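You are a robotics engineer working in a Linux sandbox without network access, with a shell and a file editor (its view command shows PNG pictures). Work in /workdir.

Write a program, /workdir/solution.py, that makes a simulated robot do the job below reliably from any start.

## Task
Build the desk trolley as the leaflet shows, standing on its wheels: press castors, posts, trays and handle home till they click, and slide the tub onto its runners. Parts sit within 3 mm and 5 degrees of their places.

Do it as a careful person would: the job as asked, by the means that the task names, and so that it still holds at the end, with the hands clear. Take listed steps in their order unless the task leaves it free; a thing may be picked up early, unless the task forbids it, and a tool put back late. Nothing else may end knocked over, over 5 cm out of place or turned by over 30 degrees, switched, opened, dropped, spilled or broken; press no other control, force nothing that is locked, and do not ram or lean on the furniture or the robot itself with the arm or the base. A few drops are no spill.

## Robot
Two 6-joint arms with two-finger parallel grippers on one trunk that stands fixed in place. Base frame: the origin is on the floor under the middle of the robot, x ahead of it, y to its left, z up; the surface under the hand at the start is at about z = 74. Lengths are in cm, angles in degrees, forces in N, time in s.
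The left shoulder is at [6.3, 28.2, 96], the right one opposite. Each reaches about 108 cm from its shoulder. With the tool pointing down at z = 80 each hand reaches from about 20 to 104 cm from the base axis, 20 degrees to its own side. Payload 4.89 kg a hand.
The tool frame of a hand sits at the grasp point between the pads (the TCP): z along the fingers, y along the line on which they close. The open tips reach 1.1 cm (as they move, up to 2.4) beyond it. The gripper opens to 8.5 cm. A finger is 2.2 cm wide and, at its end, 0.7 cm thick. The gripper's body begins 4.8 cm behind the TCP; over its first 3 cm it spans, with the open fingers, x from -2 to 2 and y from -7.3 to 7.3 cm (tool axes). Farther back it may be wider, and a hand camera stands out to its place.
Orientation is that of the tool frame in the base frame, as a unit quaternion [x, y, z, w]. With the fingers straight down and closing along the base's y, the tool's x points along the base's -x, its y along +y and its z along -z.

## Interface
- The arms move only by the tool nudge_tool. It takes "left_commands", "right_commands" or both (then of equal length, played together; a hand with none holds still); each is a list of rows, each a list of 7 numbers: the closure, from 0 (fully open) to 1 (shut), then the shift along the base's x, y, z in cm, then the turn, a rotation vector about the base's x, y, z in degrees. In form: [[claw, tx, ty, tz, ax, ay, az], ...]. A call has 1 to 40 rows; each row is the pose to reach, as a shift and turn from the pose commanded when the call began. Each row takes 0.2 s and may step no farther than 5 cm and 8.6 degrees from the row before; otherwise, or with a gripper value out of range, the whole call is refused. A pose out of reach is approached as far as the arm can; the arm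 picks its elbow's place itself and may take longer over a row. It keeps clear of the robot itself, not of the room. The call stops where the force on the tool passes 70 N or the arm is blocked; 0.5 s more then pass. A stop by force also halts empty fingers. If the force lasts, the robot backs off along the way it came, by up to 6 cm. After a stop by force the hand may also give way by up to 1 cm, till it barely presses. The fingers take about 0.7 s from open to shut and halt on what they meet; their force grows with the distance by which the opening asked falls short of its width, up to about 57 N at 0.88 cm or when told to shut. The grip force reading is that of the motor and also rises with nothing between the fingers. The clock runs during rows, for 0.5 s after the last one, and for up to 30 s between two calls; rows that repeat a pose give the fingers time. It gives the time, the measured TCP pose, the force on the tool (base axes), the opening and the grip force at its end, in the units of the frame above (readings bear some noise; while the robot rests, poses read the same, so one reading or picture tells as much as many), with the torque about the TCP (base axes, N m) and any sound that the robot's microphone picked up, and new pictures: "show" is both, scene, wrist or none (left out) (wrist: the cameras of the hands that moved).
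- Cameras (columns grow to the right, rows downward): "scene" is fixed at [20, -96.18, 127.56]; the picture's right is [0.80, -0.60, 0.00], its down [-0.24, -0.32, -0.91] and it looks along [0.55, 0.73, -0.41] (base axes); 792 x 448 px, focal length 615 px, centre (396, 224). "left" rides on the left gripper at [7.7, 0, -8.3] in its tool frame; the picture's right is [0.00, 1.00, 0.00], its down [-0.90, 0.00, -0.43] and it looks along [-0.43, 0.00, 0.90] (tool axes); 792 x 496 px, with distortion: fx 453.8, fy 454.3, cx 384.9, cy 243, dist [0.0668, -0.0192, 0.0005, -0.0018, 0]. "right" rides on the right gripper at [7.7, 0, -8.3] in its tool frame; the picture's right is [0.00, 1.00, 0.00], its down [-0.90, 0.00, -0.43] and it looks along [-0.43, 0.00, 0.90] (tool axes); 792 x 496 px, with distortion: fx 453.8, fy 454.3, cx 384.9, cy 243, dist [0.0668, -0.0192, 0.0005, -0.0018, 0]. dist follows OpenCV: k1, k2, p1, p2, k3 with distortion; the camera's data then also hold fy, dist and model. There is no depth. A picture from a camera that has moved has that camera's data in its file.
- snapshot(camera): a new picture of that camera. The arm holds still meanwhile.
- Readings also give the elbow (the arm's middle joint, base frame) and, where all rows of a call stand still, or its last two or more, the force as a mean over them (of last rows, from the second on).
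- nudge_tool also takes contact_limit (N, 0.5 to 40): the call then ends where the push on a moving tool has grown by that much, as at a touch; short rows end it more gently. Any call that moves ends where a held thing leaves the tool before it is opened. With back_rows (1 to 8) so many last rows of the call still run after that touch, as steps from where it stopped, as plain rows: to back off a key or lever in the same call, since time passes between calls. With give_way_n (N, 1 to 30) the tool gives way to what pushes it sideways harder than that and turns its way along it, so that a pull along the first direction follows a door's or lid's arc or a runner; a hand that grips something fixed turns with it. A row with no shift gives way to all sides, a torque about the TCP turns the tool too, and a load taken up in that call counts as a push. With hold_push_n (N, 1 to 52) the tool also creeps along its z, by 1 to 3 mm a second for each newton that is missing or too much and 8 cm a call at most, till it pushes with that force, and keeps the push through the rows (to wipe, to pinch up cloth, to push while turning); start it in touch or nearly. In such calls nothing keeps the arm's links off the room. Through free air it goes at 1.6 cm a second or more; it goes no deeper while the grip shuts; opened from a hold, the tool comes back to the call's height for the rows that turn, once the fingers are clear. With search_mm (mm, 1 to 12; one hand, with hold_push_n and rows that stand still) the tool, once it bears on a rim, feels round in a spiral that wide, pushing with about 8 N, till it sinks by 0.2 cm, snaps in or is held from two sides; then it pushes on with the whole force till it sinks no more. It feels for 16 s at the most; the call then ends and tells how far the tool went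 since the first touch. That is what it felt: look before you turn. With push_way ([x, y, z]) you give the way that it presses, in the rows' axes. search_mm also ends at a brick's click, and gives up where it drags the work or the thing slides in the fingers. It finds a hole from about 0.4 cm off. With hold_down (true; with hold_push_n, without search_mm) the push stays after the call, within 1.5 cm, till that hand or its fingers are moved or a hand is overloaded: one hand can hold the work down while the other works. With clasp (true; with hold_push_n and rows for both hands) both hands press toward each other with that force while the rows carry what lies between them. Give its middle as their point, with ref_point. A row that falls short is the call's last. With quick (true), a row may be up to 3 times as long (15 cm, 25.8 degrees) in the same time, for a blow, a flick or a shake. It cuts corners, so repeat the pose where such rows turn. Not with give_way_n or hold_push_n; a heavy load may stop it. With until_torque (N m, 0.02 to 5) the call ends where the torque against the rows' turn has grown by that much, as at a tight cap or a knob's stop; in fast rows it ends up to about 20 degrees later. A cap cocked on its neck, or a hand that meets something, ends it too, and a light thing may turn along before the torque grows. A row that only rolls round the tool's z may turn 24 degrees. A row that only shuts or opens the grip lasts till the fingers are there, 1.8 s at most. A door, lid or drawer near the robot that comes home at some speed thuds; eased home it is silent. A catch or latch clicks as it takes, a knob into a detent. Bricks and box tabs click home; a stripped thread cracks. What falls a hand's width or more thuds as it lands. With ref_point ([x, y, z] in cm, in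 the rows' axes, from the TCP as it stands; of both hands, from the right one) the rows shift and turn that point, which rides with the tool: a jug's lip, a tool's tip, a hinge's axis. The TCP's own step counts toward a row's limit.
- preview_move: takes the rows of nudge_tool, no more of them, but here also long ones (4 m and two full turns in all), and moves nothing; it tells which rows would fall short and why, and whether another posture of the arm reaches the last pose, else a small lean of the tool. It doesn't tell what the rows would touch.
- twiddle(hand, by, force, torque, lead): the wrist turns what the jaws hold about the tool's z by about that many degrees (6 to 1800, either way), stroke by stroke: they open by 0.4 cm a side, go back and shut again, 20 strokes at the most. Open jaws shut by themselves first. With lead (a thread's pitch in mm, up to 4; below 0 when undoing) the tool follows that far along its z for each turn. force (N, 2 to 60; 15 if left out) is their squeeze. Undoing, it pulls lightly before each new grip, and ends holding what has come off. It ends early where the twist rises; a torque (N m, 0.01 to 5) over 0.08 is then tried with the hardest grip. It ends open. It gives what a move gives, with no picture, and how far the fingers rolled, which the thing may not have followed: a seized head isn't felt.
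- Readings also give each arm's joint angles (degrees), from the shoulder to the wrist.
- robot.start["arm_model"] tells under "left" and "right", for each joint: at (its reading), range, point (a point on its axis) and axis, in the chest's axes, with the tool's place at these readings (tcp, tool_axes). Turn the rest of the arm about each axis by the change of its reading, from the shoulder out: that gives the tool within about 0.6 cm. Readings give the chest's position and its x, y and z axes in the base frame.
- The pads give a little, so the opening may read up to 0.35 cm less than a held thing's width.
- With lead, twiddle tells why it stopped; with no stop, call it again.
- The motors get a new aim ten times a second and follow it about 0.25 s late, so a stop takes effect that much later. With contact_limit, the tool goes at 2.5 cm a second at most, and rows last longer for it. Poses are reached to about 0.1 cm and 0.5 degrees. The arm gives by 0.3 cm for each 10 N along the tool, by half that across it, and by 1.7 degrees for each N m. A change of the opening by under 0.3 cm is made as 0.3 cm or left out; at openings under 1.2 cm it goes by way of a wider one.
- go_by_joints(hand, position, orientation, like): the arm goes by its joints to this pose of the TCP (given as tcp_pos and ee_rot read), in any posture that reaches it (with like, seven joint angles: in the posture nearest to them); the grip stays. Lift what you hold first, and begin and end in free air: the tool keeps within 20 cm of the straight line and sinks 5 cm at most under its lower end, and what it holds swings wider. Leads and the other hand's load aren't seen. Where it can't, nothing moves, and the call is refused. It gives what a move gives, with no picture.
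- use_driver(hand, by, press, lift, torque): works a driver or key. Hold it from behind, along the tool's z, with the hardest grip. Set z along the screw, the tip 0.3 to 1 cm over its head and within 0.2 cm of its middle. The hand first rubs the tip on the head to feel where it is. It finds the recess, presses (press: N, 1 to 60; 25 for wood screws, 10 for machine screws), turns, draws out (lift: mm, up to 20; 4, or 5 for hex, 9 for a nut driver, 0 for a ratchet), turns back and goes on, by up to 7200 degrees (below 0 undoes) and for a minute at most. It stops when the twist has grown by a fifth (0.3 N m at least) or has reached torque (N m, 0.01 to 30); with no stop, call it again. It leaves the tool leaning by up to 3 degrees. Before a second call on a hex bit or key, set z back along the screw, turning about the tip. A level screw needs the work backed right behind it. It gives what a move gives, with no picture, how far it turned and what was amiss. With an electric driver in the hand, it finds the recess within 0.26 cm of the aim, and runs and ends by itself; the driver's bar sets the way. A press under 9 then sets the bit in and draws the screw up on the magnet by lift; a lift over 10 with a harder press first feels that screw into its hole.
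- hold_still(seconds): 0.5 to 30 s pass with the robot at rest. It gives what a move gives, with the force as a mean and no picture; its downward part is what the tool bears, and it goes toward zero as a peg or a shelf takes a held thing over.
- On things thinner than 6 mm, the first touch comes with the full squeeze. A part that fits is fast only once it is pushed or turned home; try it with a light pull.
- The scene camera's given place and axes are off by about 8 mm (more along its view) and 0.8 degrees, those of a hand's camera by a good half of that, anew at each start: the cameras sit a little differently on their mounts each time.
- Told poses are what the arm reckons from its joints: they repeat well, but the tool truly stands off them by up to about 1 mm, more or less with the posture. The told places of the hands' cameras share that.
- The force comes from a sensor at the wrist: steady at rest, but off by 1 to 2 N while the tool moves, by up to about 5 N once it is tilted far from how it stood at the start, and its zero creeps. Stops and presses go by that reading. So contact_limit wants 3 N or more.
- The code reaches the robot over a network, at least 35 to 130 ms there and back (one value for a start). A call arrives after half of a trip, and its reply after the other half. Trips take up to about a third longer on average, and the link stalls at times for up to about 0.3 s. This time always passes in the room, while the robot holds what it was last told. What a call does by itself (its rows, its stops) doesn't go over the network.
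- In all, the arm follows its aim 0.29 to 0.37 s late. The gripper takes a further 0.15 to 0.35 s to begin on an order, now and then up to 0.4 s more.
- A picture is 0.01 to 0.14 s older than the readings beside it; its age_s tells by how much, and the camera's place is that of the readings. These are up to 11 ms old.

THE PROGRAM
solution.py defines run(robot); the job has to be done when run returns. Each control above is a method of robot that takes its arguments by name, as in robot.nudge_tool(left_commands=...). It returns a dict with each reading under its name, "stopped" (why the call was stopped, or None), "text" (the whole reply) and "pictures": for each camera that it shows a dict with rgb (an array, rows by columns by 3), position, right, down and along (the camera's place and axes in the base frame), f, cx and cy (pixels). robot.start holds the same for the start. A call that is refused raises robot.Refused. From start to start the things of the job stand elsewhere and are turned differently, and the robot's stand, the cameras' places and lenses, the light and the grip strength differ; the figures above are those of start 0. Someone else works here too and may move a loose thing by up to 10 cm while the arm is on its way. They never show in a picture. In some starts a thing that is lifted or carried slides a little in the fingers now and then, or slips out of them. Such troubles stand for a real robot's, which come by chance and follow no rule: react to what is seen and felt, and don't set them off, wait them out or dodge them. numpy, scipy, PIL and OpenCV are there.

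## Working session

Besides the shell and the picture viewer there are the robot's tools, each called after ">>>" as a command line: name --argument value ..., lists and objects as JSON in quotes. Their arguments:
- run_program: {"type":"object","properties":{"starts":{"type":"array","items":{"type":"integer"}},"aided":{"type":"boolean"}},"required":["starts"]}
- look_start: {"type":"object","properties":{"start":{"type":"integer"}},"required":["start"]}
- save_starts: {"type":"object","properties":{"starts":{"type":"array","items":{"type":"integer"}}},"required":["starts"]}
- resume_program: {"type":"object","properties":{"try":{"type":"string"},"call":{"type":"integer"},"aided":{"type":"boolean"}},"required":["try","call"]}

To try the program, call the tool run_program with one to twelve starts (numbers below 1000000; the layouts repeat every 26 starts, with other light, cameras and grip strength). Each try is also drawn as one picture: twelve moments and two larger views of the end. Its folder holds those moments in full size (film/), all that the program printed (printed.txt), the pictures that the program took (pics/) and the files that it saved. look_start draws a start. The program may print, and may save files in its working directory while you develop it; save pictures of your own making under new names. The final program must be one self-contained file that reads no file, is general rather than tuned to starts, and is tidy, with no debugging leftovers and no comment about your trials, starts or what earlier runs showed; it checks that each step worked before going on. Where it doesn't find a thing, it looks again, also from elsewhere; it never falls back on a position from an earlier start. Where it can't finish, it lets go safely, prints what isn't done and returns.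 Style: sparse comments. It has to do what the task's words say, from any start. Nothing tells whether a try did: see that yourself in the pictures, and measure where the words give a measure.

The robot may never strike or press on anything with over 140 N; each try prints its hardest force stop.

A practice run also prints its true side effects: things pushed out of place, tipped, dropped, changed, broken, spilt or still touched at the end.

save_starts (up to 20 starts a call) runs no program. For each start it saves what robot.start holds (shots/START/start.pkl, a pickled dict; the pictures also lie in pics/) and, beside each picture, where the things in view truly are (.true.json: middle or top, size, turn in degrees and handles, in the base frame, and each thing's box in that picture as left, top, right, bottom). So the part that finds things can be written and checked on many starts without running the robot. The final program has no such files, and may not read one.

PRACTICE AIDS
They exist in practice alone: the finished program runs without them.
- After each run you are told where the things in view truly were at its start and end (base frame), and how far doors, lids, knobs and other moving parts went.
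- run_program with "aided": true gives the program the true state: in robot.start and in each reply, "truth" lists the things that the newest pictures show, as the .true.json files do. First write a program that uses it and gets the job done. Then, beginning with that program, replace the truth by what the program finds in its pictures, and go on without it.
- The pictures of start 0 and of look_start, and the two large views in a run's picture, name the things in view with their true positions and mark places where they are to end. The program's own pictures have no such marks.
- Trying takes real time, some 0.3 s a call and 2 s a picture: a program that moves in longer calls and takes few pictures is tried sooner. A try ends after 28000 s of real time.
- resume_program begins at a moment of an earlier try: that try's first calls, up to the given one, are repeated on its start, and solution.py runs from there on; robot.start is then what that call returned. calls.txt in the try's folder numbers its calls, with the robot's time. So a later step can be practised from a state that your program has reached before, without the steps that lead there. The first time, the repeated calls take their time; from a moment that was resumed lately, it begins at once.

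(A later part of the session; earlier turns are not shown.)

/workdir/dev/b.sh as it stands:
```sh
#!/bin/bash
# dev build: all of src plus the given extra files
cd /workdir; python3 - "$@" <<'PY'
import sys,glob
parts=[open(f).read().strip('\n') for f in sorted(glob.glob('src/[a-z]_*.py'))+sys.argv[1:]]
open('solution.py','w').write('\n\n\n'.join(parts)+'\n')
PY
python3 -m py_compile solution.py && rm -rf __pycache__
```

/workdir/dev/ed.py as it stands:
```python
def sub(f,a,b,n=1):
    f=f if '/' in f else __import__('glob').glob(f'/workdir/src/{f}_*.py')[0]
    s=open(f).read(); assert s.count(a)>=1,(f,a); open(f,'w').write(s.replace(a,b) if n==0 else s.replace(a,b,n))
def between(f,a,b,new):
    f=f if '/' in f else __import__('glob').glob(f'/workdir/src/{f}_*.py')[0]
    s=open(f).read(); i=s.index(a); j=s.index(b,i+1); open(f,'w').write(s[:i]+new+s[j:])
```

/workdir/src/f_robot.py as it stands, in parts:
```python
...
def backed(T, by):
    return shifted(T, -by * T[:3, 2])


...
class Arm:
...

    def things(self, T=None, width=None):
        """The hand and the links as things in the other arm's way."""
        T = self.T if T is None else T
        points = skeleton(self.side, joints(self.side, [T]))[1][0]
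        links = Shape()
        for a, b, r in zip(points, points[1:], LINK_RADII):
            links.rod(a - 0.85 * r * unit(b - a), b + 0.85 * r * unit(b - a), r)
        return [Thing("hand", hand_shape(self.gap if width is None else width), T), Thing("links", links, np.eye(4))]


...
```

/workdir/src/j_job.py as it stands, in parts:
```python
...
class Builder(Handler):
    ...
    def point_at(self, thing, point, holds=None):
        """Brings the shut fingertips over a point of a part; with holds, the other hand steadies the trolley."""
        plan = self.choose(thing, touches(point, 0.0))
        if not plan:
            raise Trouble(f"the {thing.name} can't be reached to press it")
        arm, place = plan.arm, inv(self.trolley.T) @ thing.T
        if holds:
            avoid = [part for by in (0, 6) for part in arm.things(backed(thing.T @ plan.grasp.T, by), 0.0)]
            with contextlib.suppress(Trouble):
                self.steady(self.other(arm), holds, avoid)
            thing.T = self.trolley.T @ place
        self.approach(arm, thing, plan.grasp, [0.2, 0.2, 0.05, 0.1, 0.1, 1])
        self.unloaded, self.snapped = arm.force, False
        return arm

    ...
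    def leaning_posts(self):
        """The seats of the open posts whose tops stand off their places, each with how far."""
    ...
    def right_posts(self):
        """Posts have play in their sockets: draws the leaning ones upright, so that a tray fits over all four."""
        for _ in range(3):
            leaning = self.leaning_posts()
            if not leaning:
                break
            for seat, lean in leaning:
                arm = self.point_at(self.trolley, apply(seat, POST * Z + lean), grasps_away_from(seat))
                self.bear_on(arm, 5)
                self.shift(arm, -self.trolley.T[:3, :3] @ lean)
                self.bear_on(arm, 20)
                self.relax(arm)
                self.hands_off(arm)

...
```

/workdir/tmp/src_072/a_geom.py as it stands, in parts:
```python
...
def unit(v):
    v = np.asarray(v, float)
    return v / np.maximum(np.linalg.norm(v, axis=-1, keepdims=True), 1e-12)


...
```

```bash
cd /workdir; cat src/i_grasp.py
```

```text
# ---------------------------------------------------------------- taking hold

class Grasp:
    """A tool pose in a part's axes. A castor held by its wheel swings, so it has other such poses later."""

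    def __init__(self, T, width, opening, cost=0.0, later=None):
        self.T, self.width, self.opening, self.cost = T, width, opening, cost
        self.swings, self.later = bool(later), later or [(0.0, T)]
        self.back = 6.0

    def run_up(self, T):
        return [backed(T, share * self.back) for share in (0, 0.25, 0.5, 1)]


def jaws(point, closing, lean, depth, way=-Z):
    """The tool pose that has the point between its pads, depth beyond the TCP."""
    R = frame(way, closing) @ turn(Y, -lean)
    return pose(R, point - depth * R[:, 2])


def fan(point, closing, leans, depths, width, opening, cost=0.0, way=-Z, fussy=1 / 60):
    """Grasps that share a closing line; the first lean and depth are the best."""
    return [Grasp(jaws(point, side * closing, lean, depth, way), width, opening,
                  cost + fussy * abs(lean - leans[0]) + 0.4 * abs(depth - depths[0]))
            for side in (1, -1) for lean in leans for depth in depths]


def castor_grasps():
    grasps = []
    for side, depth, opening in itertools.product((Y, -Y), (1.3, 1.8, 2.3), (4.2, 3.4)):
        later = [(abs(lean - 25) / 80, jaws(AXLE, side, lean, depth)) for lean in (25, 10, 40, -10, -25)]
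        grasps += [Grasp(jaws(AXLE, side, lean, depth), WHEEL_WIDTH, opening, 0.6 * depth - 0.4 * opening + 0.9, later)
                   for lean in range(0, 360, 12)]
    leans = [side * lean for lean in range(35, 126, 10) for side in (1, -1)]
    grasps += fan(AXLE + 0.05 * X, X, leans, (1.2, 1.7, 2.2), 3.1, 4.6, 1.0, fussy=0)
    for z, spin in itertools.product((0, -0.5), (0, 65, 90, 115)):
        grasps += fan(z * Z, turn(Z, spin) @ Y, leans, (1.6, 1.9), 1.45, 2.4, 1.5, fussy=0)
    return grasps


def post_grasps():
    """By the upper end, for pressing it in."""
    return [grasp for spin in range(0, 180, 15) for below, cost in ((1.2, 0), (2.6, 0.5))
            for grasp in fan((POST - below) * Z, turn(Z, spin) @ Y, (30, 20, 40, 50, 58), (0, 0.8, 1.6, 2.3),
                             2.0, 3.6, cost)]


def cross_grasps():
    """Across a post that lies with its x axis down, for taking it out of a tight spot."""
    return [Grasp(jaws(z * Z, k * turn(Z, spin) @ Y, k * (90 + lean), 1.6 + abs(lean) / 62), 2.0, opening,
                  2.4 - opening / 2 + abs(z - 4) / 8)
            for k, spin, opening in itertools.product((1, -1), (0, 10, -10, 22, -22), (3.4, 2.7))
            for z in (4, 2.3, 5.8, 0.9, 7.4, -0.2, 8.6) for lean in (0, 20, -20, 40, -40, 55)
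            if -0.3 < z - lean / 50 < 8.7]


def wall_grasps(point, closing, cost=0.0):
    return fan(np.array(point), closing, (10, -5, 25, -20, 35, -35, 45), (1.7, 2.1, 2.5), WALL, 3.0, cost,
               fussy=1 / 120)


def tray_grasps():
    long = [((x, k * (WALL_Y - WALL / 2), 1.4), Y, abs(x) / 15) for k in (1, -1) for x in (-5, -2.5, 0, 2.5, 5)]
    short = [((k * (WALL_X - WALL / 2), y, 1.4), X, 1.0) for k in (1, -1) for y in (-1.5, 0, 1.5)]
    return [grasp for spot in long + short for grasp in wall_grasps(*spot)]


def bar_grasps(rolls, leans, places, depths):
    return [grasp for roll in rolls for y in places
            for grasp in fan(BAR + y * Y, turn(Y, roll) @ X, leans, depths, 1.58, 3.4, abs(y) / 8,
                             turn(Y, roll) @ -Z, 1 / 120)]


def leg_grasps():
    """By one leg of the handle, which leaves its bar to the other hand."""
    return [grasp for side in (np.eye(3), MIRROR)
            for spot, width in ((LEG[0] - 0.6 * Z, 2.02), ((LEG[1] + LEG[2]) / 2, 1.6))
            for grasp in fan(spot @ side, Y, range(0, 360, 15), (1.0, 1.4, 1.7, 2.1), width, 3.4, 2 - width, fussy=0)]


def base_grasps():
    """Over the floor and the rim of a long side, from beside it."""
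    grasps = [grasp for k in (1, -1) for x in (0, 2, -2)
              for grasp in fan(np.array([x, k * (WALL_Y - 1.5), RIM / 2]), Z, (0, 6, -6, 12, -12, 24, -24), (1.2, 1.7),
                               2.55, 4.6, abs(x) / 5, -k * Y)]
    for grasp in grasps:
        grasp.back = 3.6
    return grasps


def stand_off(lean):
    """How far from a surface the middle of the leaning fingertips keeps, so that their corner is clear of it."""
    return 0.7 + 1.1 * abs(np.sin(np.radians(lean)))


def touches(point, width, way=-Z):
    """The fingertips a little above a point, ready to press it."""
    return [Grasp(jaws(point - stand_off(lean) * way, turn(Z, spin) @ Y, lean, fingertip(width), way),
                  width, width, abs(lean) / 25) for spin in range(0, 360, 15) for lean in (0, 8, 16, 25)]


def rubs(post, way):
    """The fingertips a little above a lying post, ready to slide or roll it that way."""
    along, side = post.T[:3, 2], np.cross(Z, way)
    leans = (0, 15, -15, 30, -30, 45, -45) if abs(way @ along) > 0.5 else (0,)
    return [Grasp(inv(post.T) @ jaws(post.middle + by * along + 0.2 * way + (1 + stand_off(lean)) * Z,
                                     k * side, lean, fingertip(0.6)), 0.6, 0.6, abs(lean) / 30 + abs(by) / 4)
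            for k in (1, -1) for lean in leans for by in (0, 1.5, -1.5, 3, -2.5)]


def nudges(way):
    """Tool poses with the open fingertips at the tub's wall, to push it that way."""
    for lean, side in itertools.product(np.radians((40, 50, 30)), (-X, X)):
        cos, sin = np.cos(lean), np.sin(lean)
        yield jaws(1.4 * Z - TUB_WALL * way - 1.1 * (cos * way + sin * Z), side * way[1], 0, fingertip(4.5),
                   sin * way - cos * Z)


POST_GRASPS = post_grasps()
GRASPS = {"castor": castor_grasps(), "post": POST_GRASPS + cross_grasps(), "shelf": tray_grasps(), "top": tray_grasps(),
          "handle": leg_grasps(), "base": base_grasps(),
          "tub": [grasp for k in (1, -1) for x in (0, 2, -2)
                  for grasp in wall_grasps((x, k * 5.9, 2.4), Y, abs(x) / 6)]}


def slant(poses):
    """A cost for tools that don't point down."""
    return (np.degrees(np.arccos(np.clip(-poses[:, 2, 2], -1, 1))) / 60) ** 2


Plan = collections.namedtuple("Plan", "cost arm grasp hold goal", defaults=[None] * 4)


class Handler(Looker):
    """Takes things up and puts them down. With whim, it doesn't stick to the easiest grasp."""

    whim = 0.0

    def choose(self, thing, grasps, goals=None, arms=None, extra=(), skip=(), held=False):
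        """The easiest free grasp with which the thing can be set into one of the goals, given as (cost, pose)."""
        known = {}

        def tightness(arm, grasp, T, placing):
            key = arm, grasp.opening, placing, (T.round(3) + 0.0).tobytes()
            if key not in known:
                things = self.around(arm, [self.other(arm), thing, *skip]) + list(extra)
                poses = grasp.run_up(T)
                room = self.clearance(arm, poses[:1], things, grasp.opening, 1.0)[0]
                if room > 0:
                    lifts = [shifted(T, up * Z) for up in (1.5, 4)]
                    room = self.clearance(arm, poses + lifts, things, grasp.opening, 1.0).min()
                if room > 0 and not placing:
                    room = min(room, self.clearance(arm, poses, [thing], grasp.opening, 1.0).min())
                known[key] = np.inf if room < 0.17 else 2 * max(0.6 - room, 0)
            return known[key]

        picks = thing.T @ np.array([grasp.T for grasp in grasps])
        options = []
        for arm in arms or self.arms:
            first = np.array([grasp.cost for grasp in grasps]) + (0 if held else arm.strain(picks) + slant(picks))
            whim = self.whim * self.random.random(len(grasps))
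            options += [(cost + whim[k], arm, k) for k, cost in enumerate(first) if cost < 5]
        best = Plan(np.inf)
        for cost, arm, k in sorted(options, key=lambda option: option[0]):
            if cost >= best.cost:
                break
            grasp, ends = grasps[k], [(0.0, grasps[k].T, None)]
            if goals:
                ends = [(a + b, hold, j) for a, hold in grasp.later for j, (b, _) in enumerate(goals)]
                tools = np.array([goals[j][1] @ hold for _, hold, j in ends])
                more = np.array([end[0] for end in ends]) + arm.strain(tools) + slant(tools)
                ends = [(more[n], *ends[n][1:]) for n in np.argsort(more) if cost + more[n] < best.cost]
            if ends and not held:
                cost += tightness(arm, grasp, picks[k], False)
            for more, hold, j in ends:
                if cost + more >= best.cost:
                    break
                total = cost + more + (tightness(arm, grasp, goals[j][1] @ hold, True) if goals else 0)
                if total < best.cost:
                    best = Plan(total, arm, grasp, hold, j)
        return best if best.arm else None

    def approach(self, arm, thing, grasp, spread):
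        """Brings the open fingers round the thing, after a last look at it."""
        self.spread(arm, grasp.opening)
        self.make_way(arm, [backed(thing.T @ grasp.T, by) for by in (-3, 0, 3)])
        self.travel(arm, backed(thing.T @ grasp.T, grasp.back))
        if not confirm([self.look(arm)], thing, spread, bodies(self.things, thing)):
            raise Trouble(f"the {thing.name} is not where it was")
        other = self.other(arm)
        if other.load is thing:
            other.hold = inv(other.T) @ thing.T
        T = thing.T @ grasp.T
        if self.clearance(arm, grasp.run_up(T), width=grasp.opening, care=1).min() < 0:
            raise Trouble(f"there is no room for the fingers at the {thing.name}")
        if self.settle(arm, backed(T, min(4, grasp.back))):
            self.slide(arm, T, 0.8, 6)
        if apart(arm.T, T)[0] > 0.3:
            self.slide(arm, backed(T, grasp.back))
            raise Trouble(f"the fingers didn't get to the {thing.name}")

    def seize(self, arm, thing, grasp, spread):
        self.approach(arm, thing, grasp, spread)
        self.close(arm, thing, grasp)

    def close(self, arm, thing, grasp):
        arm.grasp = grasp
        self.spread(arm, 0)
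        if abs(arm.width - grasp.width) > 0.2 + 0.06 * grasp.width:
            self.let_go(arm)
            raise Trouble(f"the fingers missed the {thing.name}")

    def take(self, arm, thing, grasp):
        may_tilt = thing.name == "castor" or self.other(arm).load
        self.seize(arm, thing, grasp, [0.3, 0.3, 0.1, 1, 1, 3] if may_tilt else [0.4, 0.4, 0.08, 0.3, 0.3, 2])
        arm.load, arm.hold, arm.held_width = thing, inv(arm.T) @ thing.T, arm.width
        arm.lay = thing.T[:3, :3]

    def pick(self, arm, thing, grasp):
        self.take(arm, thing, grasp)
        self.shift(arm, 4 * Z, 1.5)

    def let_go(self, arm):
        grasp, arm.grasp, arm.load = arm.grasp, None, None
        self.spread(arm, grasp.opening)
        ways = [backed(arm.aim, 6), shifted(arm.aim, 6 * Z), shifted(backed(arm.aim, 4), 4 * Z)]
        rooms = [self.clearance(arm, course(arm.side, arm.aim, T, 1.0), width=arm.gap).min() for T in ways]
        self.slide(arm, ways[int(np.argmax(np.array(rooms) + (0.2, 0, 0)))], 2.0)

    def set_down(self, arm, T):
        """Lowers the load to that pose, or till it touches, and lets go."""
        goal = T @ inv(arm.hold)
        self.travel(arm, shifted(goal, 3.5 * Z))
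        self.slide(arm, shifted(goal, -0.3 * Z), 0.35, 5)
        self.relax(arm)
        arm.load.T, arm.load = T, None
        self.spread(arm, arm.width + 0.4)
        self.let_go(arm)

    def elbow_room(self, things):
        """For each cell of the plan: how far it is from the things and from the table's edges."""
        free = (open_table(self.table, self.leaflet) & (PLAN[..., 0] > self.table.edge + 2)).astype(np.uint8)
        free = cv2.dilate(free, np.ones((1, 11), np.uint8))
        for thing in things:
            cv2.fillConvexPoly(free, cv2.convexHull(cells(thing.corners())[:, ::-1].copy()), 0)
        return CELL * cv2.distanceTransform(free, cv2.DIST_L2, 5)

    def spots_for(self, arm, avoid):
        """Free places for the load on the table, the easiest first. A post lies or stands, the rest lies as before."""
        thing, lays = arm.load, [(0.0, arm.lay)]
        if thing.name == "post":
            lays = [(0.0, frame(X, Y) @ frame(Z, np.cross(Z, arm.hold[2, :3])).T), (1.5, np.eye(3))]
        room = self.elbow_room([other for other in self.things[2:] if other is not thing] + list(avoid))
        spots, balls = PLAN[::4, ::4][room[::4, ::4] > 2], filling(thing.shape, 0.8)
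        poses, costs = [], []
        for (first, lay), yaw in itertools.product(lays, range(-165, 181, 15)):
            R = turn(Z, yaw) @ lay
            T = np.tile(resting(thing.shape, pose(R, -R @ np.mean(thing.bounds, 0))), (len(spots), 1, 1))
            under = apply(T[0], balls[:, :3])[:, :2] + spots[:, None]
            gap = (room[tuple(np.moveaxis(cells(under), 2, 0))] - balls[:, 3]).min(1)
            T[:, :2, 3] += spots
            tools = T @ inv(arm.hold)
            cost = first + arm.strain(tools) + slant(tools) + np.linalg.norm(spots - thing.middle[:2], axis=1) / 40
            cost += apart(tools[0], arm.T)[1] / 300 + np.maximum(4.5 - gap, 0) ** 2 / 5
            cost += self.whim * self.random.random()
            poses += list(T[gap > 0.8])
            costs += list(cost[gap > 0.8])
        return distinct((poses[k] for k in np.argsort(costs)[:np.isfinite(costs).sum()]), 60, 6, 20)

    def put_aside(self, arm, avoid=(), serves=None):
        """Lays the load on a free spot of the table; if it can, on one that serves."""
        thing, spots = arm.load, self.spots_for(arm, avoid)
        grasp = Grasp(inv(arm.hold), arm.grasp.width, arm.grasp.opening)
        for rise in (0.4, 1.6):
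            free = [T for T in spots if self.choose(thing, [grasp], [(0.0, shifted(T, rise * Z))], [arm], held=True)]
            if free:
                return self.set_down(arm, next(filter(serves or np.any, free), free[0]))
        raise Trouble(f"there is no free spot for the {thing.name}")

    def hand_over(self, giver, grasps, goals=None):
        """Passes the load to the other hand, in a grasp that serves one of the goals."""
        taker, thing = self.other(giver), giver.load
        giving, balls = Thing("hand", hand_shape(3.4), inv(giver.hold)), filling(hand_shape(3.4), 0.3)
        fits = lambda grasp: min((giving.distance(apply(T, balls[:, :3]), 3) - balls[:, 3]).min()
                                 for T in grasp.run_up(grasp.T))
        plans = [self.choose(thing, [grasp], goals, [taker], held=True)
                 for grasp in grasps if grasp.cost < 0.4 and fits(grasp) > 1]
        places = np.tile(np.eye(4), (20000, 1, 1))
        places[:, :3, :3] = Rotation.random(len(places), self.random).as_matrix()
        places[:, :3, 3] = self.random.uniform((self.table.edge + 10, -45, 84), (self.table.edge + 22, 30, 112),
                                               (len(places), 3))
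        gives = places @ inv(giver.hold)
        first = giver.strain(gives) + slant(gives) + (places[:, 2, 3] - TABLE) / 20
        rest, free = self.around(giver, [taker, thing]), first < 4
        for by in (0, 6):
            free[free] = self.clearance(giver, gives[free] @ pose(None, -by * Z), rest) > 2.5
        places, gives, first = places[free], gives[free], first[free]
        options = []
        for plan in filter(None, plans):
            takes = places @ plan.grasp.T
            cost = first + plan.cost + taker.strain(takes) + slant(takes)
            options += [(cost[k], k, plan) for k in np.argsort(cost)[:150] if np.isfinite(cost[k])]
        for _, k, plan in sorted(options, key=lambda option: option[0])[:1500]:
            give, take = giver.grasp.run_up(gives[k]), plan.grasp.run_up(places[k] @ plan.grasp.T)
            if (self.clearance(taker, take, rest, 3.4).min() > 2.5
                    and self.clearance(taker, take, giver.things(give[0], 3.4), 3.4).min() > 0.8
                    and self.clearance(giver, give, taker.things(take[0], 3.4), 3.4).min() > 0.8):
                break
        else:
            raise Trouble(f"there is no room to pass the {thing.name} on")
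        self.travel(giver, gives[k])
        self.measure(giver)
        self.take(taker, thing, plan.grasp)
        taker.lay = giver.lay
        self.let_go(giver)
        return plan

    def seen_hold(self, arm):
        """How the load sits in the hand, by that hand's camera alone: enough to follow a change."""
        thing = arm.load
        fit = thing.fit([0.15, 0.03, 0.15, 1.5, 1.5, 0.3], axes=arm.T[:3, :3], pivot=apply(inv(arm.hold), 1.2 * Z))
        return inv(arm.T) @ adjust([self.look(arm)], [fit], CLOSE, others=bodies(self.things, thing)).T

    def measure(self, arm, spots=(), helps=1):
        """Finds afresh how the load sits in the hand and, with spots on it to watch, where the trolley stands."""
        helper, thing = self.other(arm), arm.load
        P = apply(thing.T, thing.core[::1 + len(thing.core) // 12])
        P = np.vstack([P, *itertools.islice(itertools.cycle(spots), len(P) // 2)])
        self.pause()
        views = [self.look(arm)]
        if helps == 1:
            views.append(self.watch(helper, P, thing, [views[0].eye]))
        for _ in range(helps if helps > 1 else 0):
            views.append(self.watch(helper, P, thing, [view.eye for view in views[1:]], (64, 75, 84)))
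        swings = arm.grasp.swings
        if swings:
            thing.T = thing.T @ about_axle(arm.swing)
        pivot = AXLE if swings else apply(inv(arm.hold), 1.2 * Z)
        fit = thing.fit([0.3, 0.06, 0.3, 2.5, 8 if swings else 4, 1.5], axes=arm.T[:3, :3], pivot=pivot)
        found = lambda by: refit(views, fit.at(swung(thing.T, turn(arm.T[:3, 1], by), apply(thing.T, pivot))),
                                 bodies(self.things, thing))
        fits = [found(0)]
        if fits[0].score < 0.55 and thing.name != "castor":  # it may have swung far between the pads
            best = max((found(by) for by in (-60, -40, -20, 20, 40, 60)), key=SCORE)
            if best.score > fits[0].score + 0.1:
                fits, fit = [best], fit.at(best.T)
        if len(spots):
            self.trolley.T = self.levelled(self.trolley.T)
            others = bodies([other for other in self.things if other is not thing], self.trolley)
            fits = register(views, [fit, self.trolley.fit(STANDING)], others)
        if min(fit.score for fit in fits) < TRUSTED:
            raise Trouble(f"the {thing.name} or the trolley is not where it was")
        for body, fit in zip((thing, self.trolley), fits):
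            body.T = fit.T
        if swings:
            arm.swing = np.degrees(np.arctan2(-thing.T[2, 0], thing.T[2, 2]))
            thing.T = thing.T @ about_axle(-arm.swing)
        arm.hold = inv(arm.T) @ thing.T
```

```bash
cd /workdir; PYTHONPATH=dev python3 - <<'E'
from ed import *
sub('f','''    def things(self, T=None, width=None):''','''    def things(self, T=None, width=None, margin=0.0):''')
sub('f','''b + 0.85 * r * unit(b - a), r)''','''b + 0.85 * r * unit(b - a), r + margin)''')
sub('j','''arm.things(backed(thing.T @ plan.grasp.T, by), 0.0)]''','''arm.things(backed(thing.T @ plan.grasp.T, by), 0.0, 1.0)]''')
sub('j','''            leaning = self.leaning_posts()
            if not leaning:
                break
            for seat, lean in leaning:''','''            askew = self.leaning_posts()
            if not askew:
                break
            for seat, lean in askew:''')
E
awk 'length>120' src/*.py; grep -n "things(" dev/rec.py | head; dev/b.sh dev/rec.py; cp -r src tmp/src_076; echo ok
```

```text
ok
```

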